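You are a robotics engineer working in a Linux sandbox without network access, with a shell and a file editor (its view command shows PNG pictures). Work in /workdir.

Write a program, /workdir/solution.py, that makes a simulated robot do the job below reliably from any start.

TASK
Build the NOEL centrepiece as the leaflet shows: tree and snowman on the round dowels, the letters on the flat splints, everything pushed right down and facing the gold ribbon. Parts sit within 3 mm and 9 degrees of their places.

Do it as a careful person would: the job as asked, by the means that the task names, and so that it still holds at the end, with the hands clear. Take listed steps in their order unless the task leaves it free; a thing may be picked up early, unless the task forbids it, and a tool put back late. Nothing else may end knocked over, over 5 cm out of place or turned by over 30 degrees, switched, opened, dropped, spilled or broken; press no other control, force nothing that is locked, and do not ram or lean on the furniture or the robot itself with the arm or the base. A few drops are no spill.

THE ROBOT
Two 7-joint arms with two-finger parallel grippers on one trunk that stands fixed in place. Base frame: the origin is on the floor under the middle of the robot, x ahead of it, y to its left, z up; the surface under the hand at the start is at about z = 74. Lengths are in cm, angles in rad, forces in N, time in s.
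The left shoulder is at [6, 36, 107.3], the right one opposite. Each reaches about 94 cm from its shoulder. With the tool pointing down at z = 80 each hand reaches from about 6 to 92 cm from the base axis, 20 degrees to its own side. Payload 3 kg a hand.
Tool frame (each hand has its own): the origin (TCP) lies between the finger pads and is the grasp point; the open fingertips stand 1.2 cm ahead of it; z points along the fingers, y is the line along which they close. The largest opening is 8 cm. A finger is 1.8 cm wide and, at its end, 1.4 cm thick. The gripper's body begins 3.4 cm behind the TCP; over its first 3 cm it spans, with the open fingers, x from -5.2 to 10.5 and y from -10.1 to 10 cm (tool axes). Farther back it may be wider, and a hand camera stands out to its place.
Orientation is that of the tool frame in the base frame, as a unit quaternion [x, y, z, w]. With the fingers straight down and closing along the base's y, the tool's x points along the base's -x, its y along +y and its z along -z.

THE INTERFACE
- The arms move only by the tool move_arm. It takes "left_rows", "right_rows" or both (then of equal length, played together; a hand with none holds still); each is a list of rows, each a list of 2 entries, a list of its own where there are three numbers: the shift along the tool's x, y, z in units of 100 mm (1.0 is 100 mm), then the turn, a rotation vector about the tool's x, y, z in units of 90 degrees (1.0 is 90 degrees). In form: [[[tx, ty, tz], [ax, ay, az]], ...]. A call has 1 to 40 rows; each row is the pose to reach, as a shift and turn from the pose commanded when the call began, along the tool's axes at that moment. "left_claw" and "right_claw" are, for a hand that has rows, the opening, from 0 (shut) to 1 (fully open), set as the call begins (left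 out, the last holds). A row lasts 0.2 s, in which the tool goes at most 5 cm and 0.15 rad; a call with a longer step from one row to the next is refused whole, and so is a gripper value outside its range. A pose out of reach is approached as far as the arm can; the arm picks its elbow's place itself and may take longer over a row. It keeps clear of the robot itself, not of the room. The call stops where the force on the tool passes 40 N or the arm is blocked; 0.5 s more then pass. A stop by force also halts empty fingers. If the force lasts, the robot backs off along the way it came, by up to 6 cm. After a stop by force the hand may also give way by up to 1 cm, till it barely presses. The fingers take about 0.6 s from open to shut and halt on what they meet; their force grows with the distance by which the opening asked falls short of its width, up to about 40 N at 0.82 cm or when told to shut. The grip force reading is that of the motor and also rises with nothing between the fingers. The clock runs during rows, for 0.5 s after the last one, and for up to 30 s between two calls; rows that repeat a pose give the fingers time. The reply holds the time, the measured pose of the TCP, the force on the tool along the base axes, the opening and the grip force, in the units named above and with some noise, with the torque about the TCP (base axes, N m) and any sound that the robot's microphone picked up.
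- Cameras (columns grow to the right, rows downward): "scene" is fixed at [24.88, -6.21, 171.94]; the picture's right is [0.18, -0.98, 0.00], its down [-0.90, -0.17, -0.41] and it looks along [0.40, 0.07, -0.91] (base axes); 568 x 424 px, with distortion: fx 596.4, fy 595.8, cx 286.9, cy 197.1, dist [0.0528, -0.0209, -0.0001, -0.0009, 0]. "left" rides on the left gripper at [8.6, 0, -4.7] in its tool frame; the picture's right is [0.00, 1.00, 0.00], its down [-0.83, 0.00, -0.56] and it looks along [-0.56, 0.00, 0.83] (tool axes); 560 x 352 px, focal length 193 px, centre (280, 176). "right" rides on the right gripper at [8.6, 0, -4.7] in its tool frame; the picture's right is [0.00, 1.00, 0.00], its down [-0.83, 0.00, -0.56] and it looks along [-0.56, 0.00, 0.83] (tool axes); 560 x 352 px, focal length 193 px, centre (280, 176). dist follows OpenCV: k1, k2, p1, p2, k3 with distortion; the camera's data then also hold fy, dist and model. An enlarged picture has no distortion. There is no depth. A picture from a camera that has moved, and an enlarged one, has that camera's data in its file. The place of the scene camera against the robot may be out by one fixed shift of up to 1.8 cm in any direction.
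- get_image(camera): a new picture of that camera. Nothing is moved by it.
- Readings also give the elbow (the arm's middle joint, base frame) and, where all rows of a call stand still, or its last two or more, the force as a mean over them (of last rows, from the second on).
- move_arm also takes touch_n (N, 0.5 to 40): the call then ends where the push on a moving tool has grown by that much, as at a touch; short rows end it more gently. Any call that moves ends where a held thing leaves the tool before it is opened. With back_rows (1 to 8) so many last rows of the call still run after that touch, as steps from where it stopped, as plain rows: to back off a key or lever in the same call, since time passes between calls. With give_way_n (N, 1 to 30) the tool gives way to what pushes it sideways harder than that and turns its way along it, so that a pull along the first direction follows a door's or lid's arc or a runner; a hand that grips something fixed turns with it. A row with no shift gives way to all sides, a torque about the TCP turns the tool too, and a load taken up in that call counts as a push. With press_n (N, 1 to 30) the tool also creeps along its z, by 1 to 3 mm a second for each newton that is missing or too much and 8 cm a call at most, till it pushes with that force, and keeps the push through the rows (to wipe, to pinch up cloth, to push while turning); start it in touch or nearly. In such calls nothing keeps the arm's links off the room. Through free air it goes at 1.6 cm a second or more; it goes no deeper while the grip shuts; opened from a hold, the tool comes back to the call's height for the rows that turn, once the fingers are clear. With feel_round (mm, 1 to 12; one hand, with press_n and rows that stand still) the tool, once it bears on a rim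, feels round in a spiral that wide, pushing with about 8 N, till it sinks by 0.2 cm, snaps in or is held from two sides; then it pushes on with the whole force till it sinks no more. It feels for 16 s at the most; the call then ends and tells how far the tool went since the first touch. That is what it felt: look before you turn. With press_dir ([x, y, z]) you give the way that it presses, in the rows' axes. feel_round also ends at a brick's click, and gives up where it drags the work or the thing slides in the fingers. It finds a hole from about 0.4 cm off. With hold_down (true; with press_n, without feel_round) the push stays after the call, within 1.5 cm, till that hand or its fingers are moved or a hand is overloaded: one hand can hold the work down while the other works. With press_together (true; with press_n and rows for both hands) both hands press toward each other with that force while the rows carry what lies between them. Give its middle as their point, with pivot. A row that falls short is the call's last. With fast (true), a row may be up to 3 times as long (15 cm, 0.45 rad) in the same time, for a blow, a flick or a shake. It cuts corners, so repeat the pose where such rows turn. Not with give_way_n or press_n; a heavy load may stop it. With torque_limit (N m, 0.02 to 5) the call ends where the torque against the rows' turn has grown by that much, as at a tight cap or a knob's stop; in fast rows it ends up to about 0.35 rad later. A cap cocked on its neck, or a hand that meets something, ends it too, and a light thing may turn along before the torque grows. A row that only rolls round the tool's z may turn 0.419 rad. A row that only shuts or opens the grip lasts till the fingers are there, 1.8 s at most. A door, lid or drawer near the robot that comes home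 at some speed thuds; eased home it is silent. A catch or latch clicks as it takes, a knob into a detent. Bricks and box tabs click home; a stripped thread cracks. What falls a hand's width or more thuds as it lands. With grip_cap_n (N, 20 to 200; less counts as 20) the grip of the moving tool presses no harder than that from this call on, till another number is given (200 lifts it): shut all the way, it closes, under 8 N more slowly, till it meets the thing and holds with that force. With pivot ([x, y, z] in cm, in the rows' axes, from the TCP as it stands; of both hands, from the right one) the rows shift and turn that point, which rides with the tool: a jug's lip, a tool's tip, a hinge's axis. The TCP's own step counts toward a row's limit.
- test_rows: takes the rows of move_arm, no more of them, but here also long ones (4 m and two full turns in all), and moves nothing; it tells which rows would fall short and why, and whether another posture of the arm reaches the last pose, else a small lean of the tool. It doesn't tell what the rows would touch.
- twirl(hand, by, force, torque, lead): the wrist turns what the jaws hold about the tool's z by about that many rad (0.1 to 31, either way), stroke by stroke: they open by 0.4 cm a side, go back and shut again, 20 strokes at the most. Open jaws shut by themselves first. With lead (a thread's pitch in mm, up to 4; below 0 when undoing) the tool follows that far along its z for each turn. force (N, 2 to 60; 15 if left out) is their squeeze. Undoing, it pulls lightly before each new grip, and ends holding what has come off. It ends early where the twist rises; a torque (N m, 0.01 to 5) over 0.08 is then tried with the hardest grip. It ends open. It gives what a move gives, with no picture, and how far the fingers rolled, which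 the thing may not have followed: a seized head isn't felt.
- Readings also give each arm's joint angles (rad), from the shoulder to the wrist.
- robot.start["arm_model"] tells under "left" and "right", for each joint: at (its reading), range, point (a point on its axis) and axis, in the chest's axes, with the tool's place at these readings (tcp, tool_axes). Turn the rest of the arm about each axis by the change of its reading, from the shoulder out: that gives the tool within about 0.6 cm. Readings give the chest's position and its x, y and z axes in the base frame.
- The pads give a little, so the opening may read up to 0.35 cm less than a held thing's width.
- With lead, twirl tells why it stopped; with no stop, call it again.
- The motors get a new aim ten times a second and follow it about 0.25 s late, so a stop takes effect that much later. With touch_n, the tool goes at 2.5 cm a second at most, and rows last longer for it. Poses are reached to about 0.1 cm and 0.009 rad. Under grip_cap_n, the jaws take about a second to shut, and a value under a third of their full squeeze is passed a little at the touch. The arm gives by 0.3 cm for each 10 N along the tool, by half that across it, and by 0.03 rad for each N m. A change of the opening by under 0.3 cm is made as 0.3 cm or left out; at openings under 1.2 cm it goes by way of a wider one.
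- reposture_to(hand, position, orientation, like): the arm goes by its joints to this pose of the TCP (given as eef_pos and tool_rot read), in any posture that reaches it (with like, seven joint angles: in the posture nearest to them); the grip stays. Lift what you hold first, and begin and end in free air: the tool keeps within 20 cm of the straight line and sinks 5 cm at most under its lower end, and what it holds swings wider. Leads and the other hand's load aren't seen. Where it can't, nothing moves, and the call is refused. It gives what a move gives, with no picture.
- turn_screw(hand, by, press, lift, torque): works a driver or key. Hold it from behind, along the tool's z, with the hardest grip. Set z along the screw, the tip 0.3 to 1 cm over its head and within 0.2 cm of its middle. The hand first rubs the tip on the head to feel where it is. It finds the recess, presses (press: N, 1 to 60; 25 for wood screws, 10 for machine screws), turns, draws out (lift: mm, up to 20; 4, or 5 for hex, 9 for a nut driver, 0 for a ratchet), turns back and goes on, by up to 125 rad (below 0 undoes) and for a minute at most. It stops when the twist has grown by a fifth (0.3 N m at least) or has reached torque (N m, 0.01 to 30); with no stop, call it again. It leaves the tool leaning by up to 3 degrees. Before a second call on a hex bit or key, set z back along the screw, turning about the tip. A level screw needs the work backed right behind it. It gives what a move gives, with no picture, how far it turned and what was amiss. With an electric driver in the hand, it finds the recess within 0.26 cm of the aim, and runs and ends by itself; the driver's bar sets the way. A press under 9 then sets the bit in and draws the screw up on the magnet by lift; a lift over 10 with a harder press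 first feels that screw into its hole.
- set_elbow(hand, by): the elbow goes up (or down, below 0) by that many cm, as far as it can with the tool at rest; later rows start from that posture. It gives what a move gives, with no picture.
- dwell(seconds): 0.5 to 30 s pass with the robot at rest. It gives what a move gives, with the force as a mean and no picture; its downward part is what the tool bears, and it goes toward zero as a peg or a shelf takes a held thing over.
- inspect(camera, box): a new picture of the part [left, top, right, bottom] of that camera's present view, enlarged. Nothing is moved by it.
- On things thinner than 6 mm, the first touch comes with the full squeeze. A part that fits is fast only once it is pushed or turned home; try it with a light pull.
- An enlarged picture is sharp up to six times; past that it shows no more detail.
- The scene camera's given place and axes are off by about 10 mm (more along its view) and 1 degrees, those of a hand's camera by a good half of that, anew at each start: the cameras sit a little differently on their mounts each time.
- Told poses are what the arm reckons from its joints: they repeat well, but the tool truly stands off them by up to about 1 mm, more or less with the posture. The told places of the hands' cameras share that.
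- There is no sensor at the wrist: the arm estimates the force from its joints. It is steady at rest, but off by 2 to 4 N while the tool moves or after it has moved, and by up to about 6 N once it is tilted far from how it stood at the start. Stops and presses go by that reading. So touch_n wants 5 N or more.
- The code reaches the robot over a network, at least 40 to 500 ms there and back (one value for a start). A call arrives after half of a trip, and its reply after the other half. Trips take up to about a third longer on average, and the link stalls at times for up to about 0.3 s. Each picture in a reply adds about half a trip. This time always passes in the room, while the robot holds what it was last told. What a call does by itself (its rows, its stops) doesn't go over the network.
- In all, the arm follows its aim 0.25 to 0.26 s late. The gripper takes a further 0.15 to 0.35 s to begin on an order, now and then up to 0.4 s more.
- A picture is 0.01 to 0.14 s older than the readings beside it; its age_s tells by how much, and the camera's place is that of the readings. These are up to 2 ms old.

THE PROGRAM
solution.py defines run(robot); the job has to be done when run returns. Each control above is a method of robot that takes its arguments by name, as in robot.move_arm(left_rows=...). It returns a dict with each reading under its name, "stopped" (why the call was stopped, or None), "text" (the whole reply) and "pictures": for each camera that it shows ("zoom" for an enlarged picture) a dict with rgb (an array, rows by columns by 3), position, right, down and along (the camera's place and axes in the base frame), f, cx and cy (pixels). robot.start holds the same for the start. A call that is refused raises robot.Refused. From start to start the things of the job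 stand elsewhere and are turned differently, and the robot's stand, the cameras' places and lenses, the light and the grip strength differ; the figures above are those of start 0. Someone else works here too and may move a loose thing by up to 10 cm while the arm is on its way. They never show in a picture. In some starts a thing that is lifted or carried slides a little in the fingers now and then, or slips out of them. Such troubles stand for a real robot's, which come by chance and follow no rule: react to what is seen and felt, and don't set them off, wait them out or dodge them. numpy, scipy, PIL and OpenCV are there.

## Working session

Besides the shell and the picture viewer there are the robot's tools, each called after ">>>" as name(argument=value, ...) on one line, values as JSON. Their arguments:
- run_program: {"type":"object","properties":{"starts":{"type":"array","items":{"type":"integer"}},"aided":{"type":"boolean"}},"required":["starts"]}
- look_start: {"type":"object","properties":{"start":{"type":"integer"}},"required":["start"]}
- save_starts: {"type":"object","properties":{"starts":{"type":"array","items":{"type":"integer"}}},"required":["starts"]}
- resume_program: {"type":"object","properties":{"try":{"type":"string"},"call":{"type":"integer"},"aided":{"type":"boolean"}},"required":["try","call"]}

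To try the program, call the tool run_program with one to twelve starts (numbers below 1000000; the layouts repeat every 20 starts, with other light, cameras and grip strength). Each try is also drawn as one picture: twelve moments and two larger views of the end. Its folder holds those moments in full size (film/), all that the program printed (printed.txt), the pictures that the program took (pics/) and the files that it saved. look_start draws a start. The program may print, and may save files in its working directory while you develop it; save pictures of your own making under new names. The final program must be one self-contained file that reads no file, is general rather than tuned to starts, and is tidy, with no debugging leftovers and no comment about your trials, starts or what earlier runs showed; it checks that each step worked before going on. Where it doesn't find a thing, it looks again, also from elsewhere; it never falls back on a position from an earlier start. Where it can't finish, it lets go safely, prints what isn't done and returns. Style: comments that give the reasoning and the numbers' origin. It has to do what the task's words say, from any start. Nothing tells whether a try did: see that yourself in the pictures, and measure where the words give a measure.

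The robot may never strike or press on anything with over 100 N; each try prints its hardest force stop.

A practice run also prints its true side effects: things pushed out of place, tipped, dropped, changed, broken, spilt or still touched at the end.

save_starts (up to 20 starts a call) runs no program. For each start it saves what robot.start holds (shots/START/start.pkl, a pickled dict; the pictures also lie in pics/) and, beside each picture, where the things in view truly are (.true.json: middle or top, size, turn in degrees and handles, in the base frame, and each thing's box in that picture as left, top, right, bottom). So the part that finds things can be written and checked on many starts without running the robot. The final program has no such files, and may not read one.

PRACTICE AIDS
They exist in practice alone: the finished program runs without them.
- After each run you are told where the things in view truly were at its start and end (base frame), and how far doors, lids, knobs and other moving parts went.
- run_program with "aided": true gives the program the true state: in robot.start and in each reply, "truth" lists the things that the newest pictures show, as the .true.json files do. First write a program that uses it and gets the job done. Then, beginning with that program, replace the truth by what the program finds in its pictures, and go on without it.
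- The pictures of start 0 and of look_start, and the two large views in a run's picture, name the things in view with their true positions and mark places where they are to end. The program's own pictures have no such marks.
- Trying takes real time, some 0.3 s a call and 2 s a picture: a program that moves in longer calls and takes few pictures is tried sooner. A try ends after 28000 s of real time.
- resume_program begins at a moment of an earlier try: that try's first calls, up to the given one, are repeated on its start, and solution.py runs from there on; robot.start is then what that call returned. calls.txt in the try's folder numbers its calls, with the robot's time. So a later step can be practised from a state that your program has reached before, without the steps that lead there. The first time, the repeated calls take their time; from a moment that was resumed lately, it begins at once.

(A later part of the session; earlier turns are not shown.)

View /tmp/m.png

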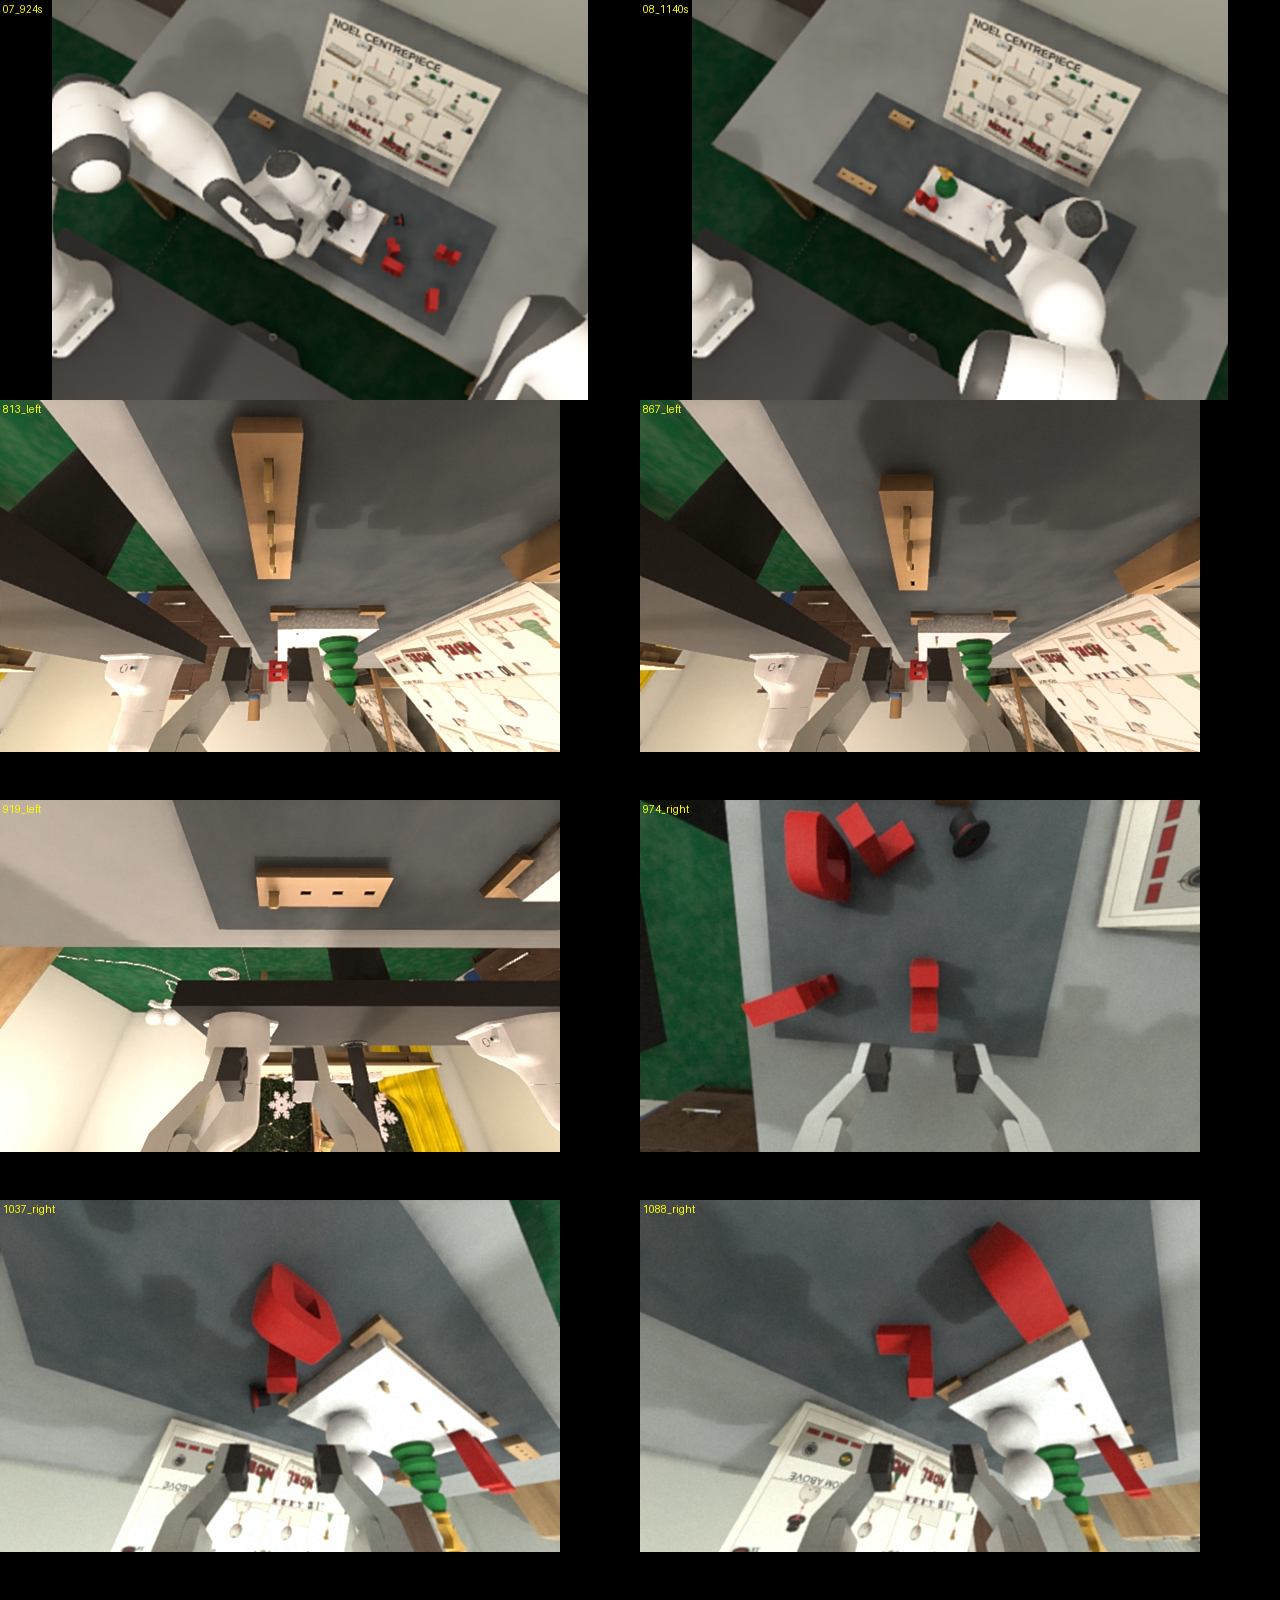

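```bash
cd /workdir; for s in 94 95; do echo == $s; awk '/== BUILD 8/{p=1} /== BUILD 10/{exit} p' runs/054_start$s/log.txt | grep -v "refit\|   test\|MISHAP pick\|MISHAP step" | cut -c1-215 | awk 'NR<62'; done
```

```text
== 94
 598   857 == BUILD 8 the head
 610   880   study the head (array([ 55.4, -30.4,  76.7]), 'up', array([0., 0., 1.]), 'yaw -170') [81] sc 0.84 seen 75 d [0.04 0.02 0.02] r [-0.2  0.6 -0.3] n1
 611   880 PICK the head right cost 3.00 w 3.9 open 5.3 at [-0.  -0.   1.8] from [ 55.4 -30.4  76.7] yaw 145 to [ 48.3 -12.1  82.2] yaw -45 lean [17. 17.] rise 0.00 q [ 0.62  0.27 -0.44  2.41  0.24  0.5   1.39]
 624   906    close 2.90 True 2.96 1.9
 625   906    hand w 2.96 N 1.9 rel [-0.23  0.   -0.04] [-0.7  0.3  0.7] [84] sc 0.80 seen 18 n 1 z 77.10 F [-1.4  0.5 -1. ]
 628   910    hand w 2.96 N 2.1 rel [-0.24  0.01 -0.03] [ 0.8 -0.1  2.7] [85] sc 0.73 seen 18 n 78 z 83.77 F [-0.3 -1.1 -2.3]
 637   925    sight [0.07 0.02 0.04] [86] sc 0.95 seen 20 d [ 0.01 -0.05  0.03] r [-0.   0.1 -0. ] n1
 640   928    hand w 2.96 N 2.3 rel [-0.26  0.   -0.  ] [-0.4  0.   1.3] [87] sc 0.82 seen 17 n 1 z 92.66 F [ 0.3 -0.4 -1.2]
 642   930    hand w 2.96 N 1.9 rel [-0.24  0.01 -0.03] [-0.4 -0.2  0.7] [88] sc 0.85 seen 17 n 1 z 89.82 F [-0.2 -0.6 -0.5]
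 646   936    hand w 2.99 N 1.5 rel [-0.24  0.01 -0.16] [-0.4 -0.6  0.5] [89] sc 0.85 seen 17 n 3 z 88.16 F [ 0.2 -0.3  1.6]
 646   936    sink 0.55 True foot [ 0.1  -0.07  0.17]
 650   946    let go w 3.64 2.2 F [-0.2  0.2  1. ] foot [ 0.11 -0.01  0.06]
 677   985   examine the head (array([0.03, 0.04, 0.06]), 'yaw 1.1 tilt 0.1') [90] sc 0.88 seen 67
 677   985 == BUILD 9 the hat
 678   985 PICK the hat right cost 1.03 w 2.2 open 3.6 at [0.  0.  1.4] from [ 57.  -40.6  75.9] yaw 77 to [ 48.3 -12.1  85.7] yaw 60 lean [10. -6.] rise 0.00 q [0.56 0.06 0.01 2.42 0.01 0.66 1.96]
 688  1006    close 0.00 True 1.97 16.3
 689  1006    hand w 1.97 N 16.3 rel [-0.08 -0.05 -0.09] [ 0.3  0.8 -0.8] [93] sc 0.54 seen 23 n 48 z 76.55 F [ 0.1 -0.2 -2.6]
 692  1010    hand w 1.97 N 16.3 rel [-0.4   0.06  0.12] [ 0.2 -3.1 -0.7] [94] sc 0.74 seen 24 n 48 z 79.53 F [ 1.5  1.4 -1.7]
 701  1020    sight [0.06 0.03 0.03] [95] sc 0.93 seen 7 d [ 0.    0.02 -0.01] r [ 0.1 -0.1  0. ] n1
 704  1023    hand w 1.97 N 16.1 rel [-0.38  0.07  0.11] [-0.1 -2.7 -1.1] [96] sc 0.81 seen 24 n 1 z 92.33 F [ 1.1  0.4 -1.8]
 706  1026    hand w 1.97 N 16.7 rel [-0.4   0.07  0.12] [-0.  -3.  -1.2] [97] sc 0.80 seen 24 n 1 z 89.49 F [ 2.2 -0.3 -3. ]
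 710  1032    hand w 1.97 N 16.5 rel [-0.34  0.09  0.08] [  0.3 -12.   -1.6] [98] sc 0.68 seen 23 n 50 z 87.85 F [-1.1  1.3  1.2]
 710  1032    sink 0.55 True foot [0.08 0.15 0.15]
 713  1036    hand w 1.97 N 16.2 rel [-0.04  0.1  -0.12] [-0.3 -7.5 -1.5] [99] sc 0.66 seen 24 n 50 z 87.74 F [-0.9 -1.   8. ]
 713  1036    sink 0.8000000000000007 True foot [-0.19 -0.21  0.56]
 713  1036    let go w 1.97 16.2 F [-0.9 -1.   8. ] foot [-0.19 -0.21  0.46]
 728  1057   examine the hat  [100] sc 0.06 seen 72
 728  1057   MISHAP examine it is not on its seat
 756  1088 find: missing [] found [('the hat', [46.5, -16.4, 79.0], 106)] cpu 8
 768  1120   study the hat (array([ 46.5, -16.4,  79.1]), 'up', array([-0.88, -0.39, -0.27]), 'yaw -156') [102] sc 0.87 seen 86 d [0.   0.   0.08] r [ 0.1 -0.  -0.4] n1
 768  1120    planned in 9
 768  1120 DRAG the hat [ 46.51 -16.39  79.06]
 776  1158    dragged to [ 45.76 -15.4   82.91] F [-1.7 -0.4 -1.4]
 802  1189 find: missing [] found [('the hat', [43.2, -14.3, 79.0], 105)] cpu 8
 814  1221   study the hat (array([ 43.2, -14.3,  79.1]), 'up', array([-0.12, -0.95, -0.27]), 'yaw -97') [105] sc 0.90 seen 82 d [0.   0.03 0.08] r [0.7 0.  0.1] n1
 814  1221 DRAG the hat [ 43.21 -14.31  79.06]
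 820  1248    dragged to [ 42.45 -12.11  82.89] F [ 1.5  0.6 -3.3]
 823  1254    untwist right [-0.12 -0.64 -0.29  2.26 -0.17  1.49 -0.34]
 849  1282 find: missing [] found [('the hat', [40.0, -11.2, 79.0], 105)] cpu 7
 861  1314   study the hat (array([ 40. , -11.2,  79.1]), 'up', array([ 0.06, -0.96, -0.27]), 'yaw -87') [108] sc 0.90 seen 83 d [0.   0.   0.07] r [ 0.5 -0.1  0.1] n1
 862  1314 PICK the hat right cost 0.90 w 3.4 open 4.8 at [ 0.   0.  -0.2] from [ 40.  -11.2  79.1] yaw 81 to [ 40.  -10.2  79.3] yaw 81 lean [-15. -27.] rise 0.00 q [ 0.8   0.05 -0.12  2.62  0.02  0.48  2.07]
 875  1340    close 2.70 True 2.82 3.8
 876  1340    hand w 2.82 N 3.8 rel [-0.06  0.03  0.11] [-0.1 -0.8  0. ] [111] sc 0.91 seen 24 n 1 z 79.67 F [ 0.   1.6 -3. ]
 887  1356    close 2.81 True 2.82 0.1
 904  1383    untwist right [-0.12 -0.64 -0.29  2.26 -0.17  1.49 -0.34]
 930  1411 find: missing [] found [('the hat', [36.7, -13.9, 76.2], 106)] cpu 7
 942  1441   study the hat (array([ 36.7, -13.9,  76.3]), 'up', array([ 0.55, -0.79, -0.27]), 'yaw -55') [115] sc 0.91 seen 91 d [-0.    0.01  0.07] r [-0.2  0.2  0.5] n1
 942  1441 DRAG the hat [ 36.74 -13.86  76.27]
 947  1460    STOP row 12 (right hand): the force on the tool changed by as much as was asked [] [36.64, -16.26, 77.04] [1.4, 1.5, -2.3]
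 948  1462    dragged to [ 36.64 -16.13  79.97] F [ 1.8  1.  -2.4]
 974  1491 find: missing [] found [('the hat', [36.7, -13.4, 76.2], 106)] cpu 7
 988  1524   study the hat (array([ 36.7, -13.4,  76.3]), 'up', array([ 0.54, -0.8 , -0.27]), 'yaw -56') [118] sc 0.90 seen 92 d [-0.01  0.03  0.09] r [-0.5  0.1  0.2] n1
 988  1524 DRAG the hat [ 36.69 -13.38  76.27]
 993  1544    STOP row 22 (right hand): the force on the tool changed by as much as was asked [] [36.57, -13.92, 77.07] [2.6, 0.0, -1.2]
 994  1546    dragged to [ 36.51 -13.88  80.03] F [ 1.4  2.9 -0.9]
1020  1575 find: missing [] found [('the hat', [36.5, -11.1, 76.2], 106)] cpu 7
1032  1606   study the hat (array([ 36.5, -11.1,  76.3]), 'up', array([ 0.48, -0.83, -0.27]), 'yaw -60') [121] sc 0.90 seen 91 d [-0.01  0.04  0.07] r [0.3 0.  0.1] n1
1032  1606 DRAG the hat [ 36.48 -11.08  76.28]
1038  1628    dragged to [ 36.36 -11.07  79.46] F [ 2.5  0.8 -1.8]
1064  1657 find: missing [] found [('the hat', [35.3, -8.9, 76.2], 106)] cpu 7
1076  1687   study the hat (array([35.3, -8.9, 76.3]), 'up', array([ 0.55, -0.79, -0.27]), 'yaw -55') [124] sc 0.91 seen 92 d [-0.01  0.03  0.07] r [-0.1 -0.1 -0.2] n1
== 95
 760  1023 == BUILD 8 the head
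 772  1045   study the head (array([ 51.7, -41.2,  76.6]), 'up', array([0., 0., 1.]), 'yaw 123') [91] sc 0.85 seen 80 d [0.01 0.02 0.14] r [ 2.4  2.  -0.3] n1
 773  1045 PICK the head right cost 0.84 w 3.9 open 5.3 at [-0.  -0.   1.8] from [ 51.7 -41.2  76.6] yaw 123 to [ 48.4 -12.1  82.1] yaw 0 lean [  0. -12.] rise 0.00 q [ 0.6   0.21 -0.62  2.55  0.28  0.45  1.14]
 786  1068    close 2.90 True 2.95 2.5
 787  1068    hand w 2.95 N 2.5 rel [0.03 0.03 0.02] [-0.1 -0.3  0.1] [94] sc 0.76 seen 16 n 1 z 76.97 F [-2.1  0.7 -0.7]
 790  1072    hand w 3.02 N 5.4 rel [0.04 0.03 0.17] [ 0.1 -0.3  0.2] [95] sc 0.96 seen 16 n 1 z 79.94 F [-1.3  1.3  0.8]
 799  1083    sight [0.14 0.12 0.1 ] [96] sc 0.97 seen 17 d [ 0.04 -0.04  0.02] r [ 0.2 -0.   0.5] n1
 802  1085    hand w 2.98 N 3.7 rel [0.14 0.03 0.6 ] [ 0.  -0.3  0.1] [97] sc 0.82 seen 18 n 2 z 92.43 F [-0.2 -0.8 -0.6]
 804  1088    hand w 2.95 N 2.6 rel [0.12 0.03 0.64] [-0.1 -0.3  0. ] [98] sc 0.85 seen 18 n 1 z 90.35 F [-0.7 -1.   1. ]
 808  1093    hand w 2.98 N 4.2 rel [0.1  0.03 0.51] [ 0.1 -0.2  0.2] [99] sc 0.79 seen 17 n 3 z 88.66 F [ 0.1 -1.3  4. ]
 808  1093    sink 0.55 True foot [-0.05 -0.07  0.17]
 812  1102    let go w 3.6 0.8 F [-0.2 -0.6  1.2] foot [-0.02 -0.08  0.02]
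 839  1138   examine the head (array([0.12, 0.05, 0.13]), 'yaw -0.3 tilt 0.2') [100] sc 0.88 seen 68
 839  1138 == BUILD 9 the hat
 840  1138 PICK the hat right cost 1.16 w 2.2 open 3.6 at [0.  0.  1.4] from [ 64.6 -36.2  75.5] yaw 0 to [ 48.4 -12.1  85.6] yaw 60 lean [10. -6.] rise 0.00 q [ 0.28  0.07  0.29  2.42 -0.03  0.66  2.  ]
 850  1156    close 0.00 True 1.4 15.6
 851  1156    hand w 1.4 N 15.6 rel [0.02 0.01 0.05] [-0.5 -5.6  0.4] [103] sc 0.92 seen 18 n 1 z 76.23 F [-0.7  1.4  3.6]
 854  1160    hand w 1.4 N 15.5 rel [0.04 0.01 0.04] [-0.5 -5.2  0.7] [104] sc 0.92 seen 19 n 1 z 79.22 F [-1.7  1.7  1.2]
 863  1169    sight [0.09 0.1  0.14] [105] sc 0.91 seen 6 d [-0.06  0.01  0.03] r [ 0.3  0.1 -0. ] n1
 866  1171    hand w 1.38 N 17.3 rel [0.06 0.   0.02] [-0.8 -4.9  0.7] [106] sc 0.94 seen 19 n 1 z 92.11 F [-1.6  0.9  1.7]
 868  1173    hand w 1.38 N 17.1 rel [0.04 0.   0.04] [-0.8 -5.2  0.7] [107] sc 0.94 seen 19 n 1 z 89.46 F [-0.8 -0.5  0.9]
 872  1179    hand w 1.38 N 17.0 rel [ 0.04 -0.    0.04] [-0.9 -5.2  0.8] [108] sc 0.93 seen 19 n 3 z 87.97 F [-0.3  0.4  7.5]
 872  1179    sink 0.55 True foot [ 0.12 -0.01  0.27]
 875  1182    hand w 1.38 N 17.3 rel [ 0.04 -0.05  0.07] [-1.1 -5.   0.9] [109] sc 0.83 seen 19 n 3 z 87.86 F [ 0.   0.6 17. ]
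 875  1182    sink 0.8000000000000007 True foot [0.23 0.1  0.62]
 875  1182    let go w 1.38 17.3 F [ 0.   0.6 17. ] foot [0.23 0.1  0.52]
 890  1200   examine the hat  [110] sc 0.12 seen 66
 890  1200   MISHAP examine it is not on its seat
 918  1229 find: missing [] found [('the hat', [48.9, -19.6, 76.1], 106)] cpu 8
 932  1261   study the hat (array([ 48.9, -19.6,  76.2]), 'up', array([ 0.31,  0.91, -0.27]), 'yaw 71') [112] sc 0.87 seen 80 d [-0.01  0.01  0.12] r [0.1 0.  0.1] n1
 933  1261 PICK the L right cost 1.00 w 2.0 open 3.4 at [0.  1.4 5.6] from [ 49.8 -25.1  77.8] yaw 90 to [ 57.9 -30.9  74.8] yaw 45 lean [ 0. -0.] rise 0.00 q [ 0.73  0.07 -0.31  2.52  0.05  0.56  1.78]
 950  1294    close 1.85 True 1.98 2.8
 951  1294    hand w 1.98 N 2.8 rel [-0.04  0.03 -0.06] [ 0.1 -0.4  0.1] [115] sc 0.99 seen 21 n 1 z 80.69 F [ 0.  -0.6  1. ]
 954  1298    hand w 1.98 N 3.1 rel [-0.04  0.03 -0.06] [ 0.1 -0.4  0. ] [116] sc 0.99 seen 21 n 1 z 83.64 F [-1.3  0.2  0.7]
 959  1303    hand w 1.93 N 1.4 rel [0.01 0.02 0.03] [ 0.1 -3.8  0.3] [117] sc 0.98 seen 21 n 1 z 82.10 F [-1.3  0.1  1.7]
 961  1307    let go w 1.93 2.6 F [-0.1  1.9  4.5] foot [-0.01  0.05  0.1 ]
 979  1334   study the hat (array([ 48.9, -19.6,  76.2]), 'up', array([ 0.31,  0.91, -0.27]), 'yaw 71') [118] sc 0.91 seen 82 d [ 0.   -0.01 -0.01] r [ 0.   0.2 -0.1] n1
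 982  1345    untwist right [-0.12 -0.63 -0.28  2.26 -0.17  1.49 -0.34]
 983  1345 PICK the hat left cost 3.84 w 3.4 open 4.8 at [-0.4 -0.1 -0.4] from [ 48.9 -19.6  76.2] yaw -113 to [ 48.6 -20.5  76.5] yaw -113 lean [ 4. 14.] rise 0.00 q [-0.11 -0.64 -0.29  2.26 -0.17  1.5  -0.33]
 996  1366    close 2.70 True 2.77 3.9
 997  1366    hand w 2.77 N 3.9 rel [0.01 0.03 0.01] [-0.  -0.   0.5] [121] sc 0.91 seen 17 n 1 z 77.11 F [-3.6 -1.  -0.3]
1007  1379    close 2.81 True 2.9 3.3
1008  1379    hand w 2.9 N 3.3 rel [0.04 0.03 0.1 ] [-0.1  0.6 -0. ] [123] sc 0.91 seen 18 n 1 z 77.11 F [-3.4 -0.5  0.2]
1011  1383    hand w 2.9 N 3.2 rel [0.05 0.03 0.09] [-0.1  0.5 -0.1] [124] sc 0.92 seen 25 n 1 z 83.38 F [-2.4 -1.1 -1.4]
1013  1386    STOP row 5 (left hand): the held thing left the tool [] [49.16, -16.91, 94.7] [-3.7, -1.0, -1.0]
1017  1392    untwist left [-0.42 -0.19  0.6   2.28  0.13  1.03  0.1 ]
1020  1396    hand w 2.77 N 0.0   n 0 z 105.99 F [-3.1 -0.6  0.1]
1020  1396   MISHAP in_hand it is not in the hand
1020  1396   MISHAP present it is not in the hand
1020  1396   MISHAP hand_over it is not in the hand
1058  1439 find: missing ['the hat'] found [] cpu 42
1082  1494 find: missing [] found [('the hat', [57.1, -23.3, 76.0], 106)] cpu 43
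1096  1549   study the hat (array([ 57.1, -23.2,  76.2]), 'up', array([-0.77,  0.58, -0.27]), 'yaw 143') [127] sc 0.88 seen 93 d [0.02 0.17 0.28] r [ 0.4  0.3 -0.2] n1
1099  1562    untwist right [-0.12 -0.63 -0.29  2.26 -0.17  1.5  -0.34]
1100  1562 PICK the hat right cost 1.36 w 3.4 open 4.8 at [-0.4 -0.1 -0.4] from [ 57.1 -23.2  76.2] yaw 139 to [ 57.9 -23.8  76.5] yaw 139 lean [-12.   9.] rise 0.00 q [-0.12 -0.63 -0.29  2.26 -0.17  1.5  -0.34]
1113  1582    close 2.70 True 2.83 3.9
1114  1582    hand w 2.83 N 3.9 rel [-0.05  0.03  0.08] [-0.1 -0.4  0.1] [130] sc 0.99 seen 10 n 1 z 77.30 F [-1.   0.3  3.7]
1125  1596    close 2.81 True 2.9 2.9
1126  1596    hand w 2.9 N 2.9 rel [-0.09  0.03  0.05] [-0.1 -0.4  0.3] [132] sc 0.99 seen 10 n 1 z 77.31 F [-0.6  0.8  3. ]
1129  1600    hand w 2.9 N 2.9 rel [-0.08  0.03  0.03] [-0.1 -0.2  0.2] [133] sc 0.98 seen 10 n 1 z 80.27 F [-1.   0.2  2. ]
1132  1607    hand w 2.9 N 2.4 rel [-0.08  0.03  0.03] [-0.1 -0.2  0.2] [134] sc 1.00 seen 10 n 1 z 105.95 F [-3.1  0.   2.4]
```

```bash
cd /workdir; wc -l dev/src/*.py; ls runs | tail -12
```

```text
    86 dev/src/a_head.py
   146 dev/src/b_shape.py
    70 dev/src/b_yparts.py
   192 dev/src/c_view.py
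   123 dev/src/c_wsearch.py
   123 dev/src/c_xplinth.py
   215 dev/src/d_arm.py
    64 dev/src/d_hand.py
   371 dev/src/e_bench.py
   198 dev/src/f_plan.py
   676 dev/src/g_job.py
  2264 total
052_start86
052_start87
052_start88
053_start84
054_start89
054_start90
054_start91
054_start92
054_start93
054_start94
054_start95
054_start96
```

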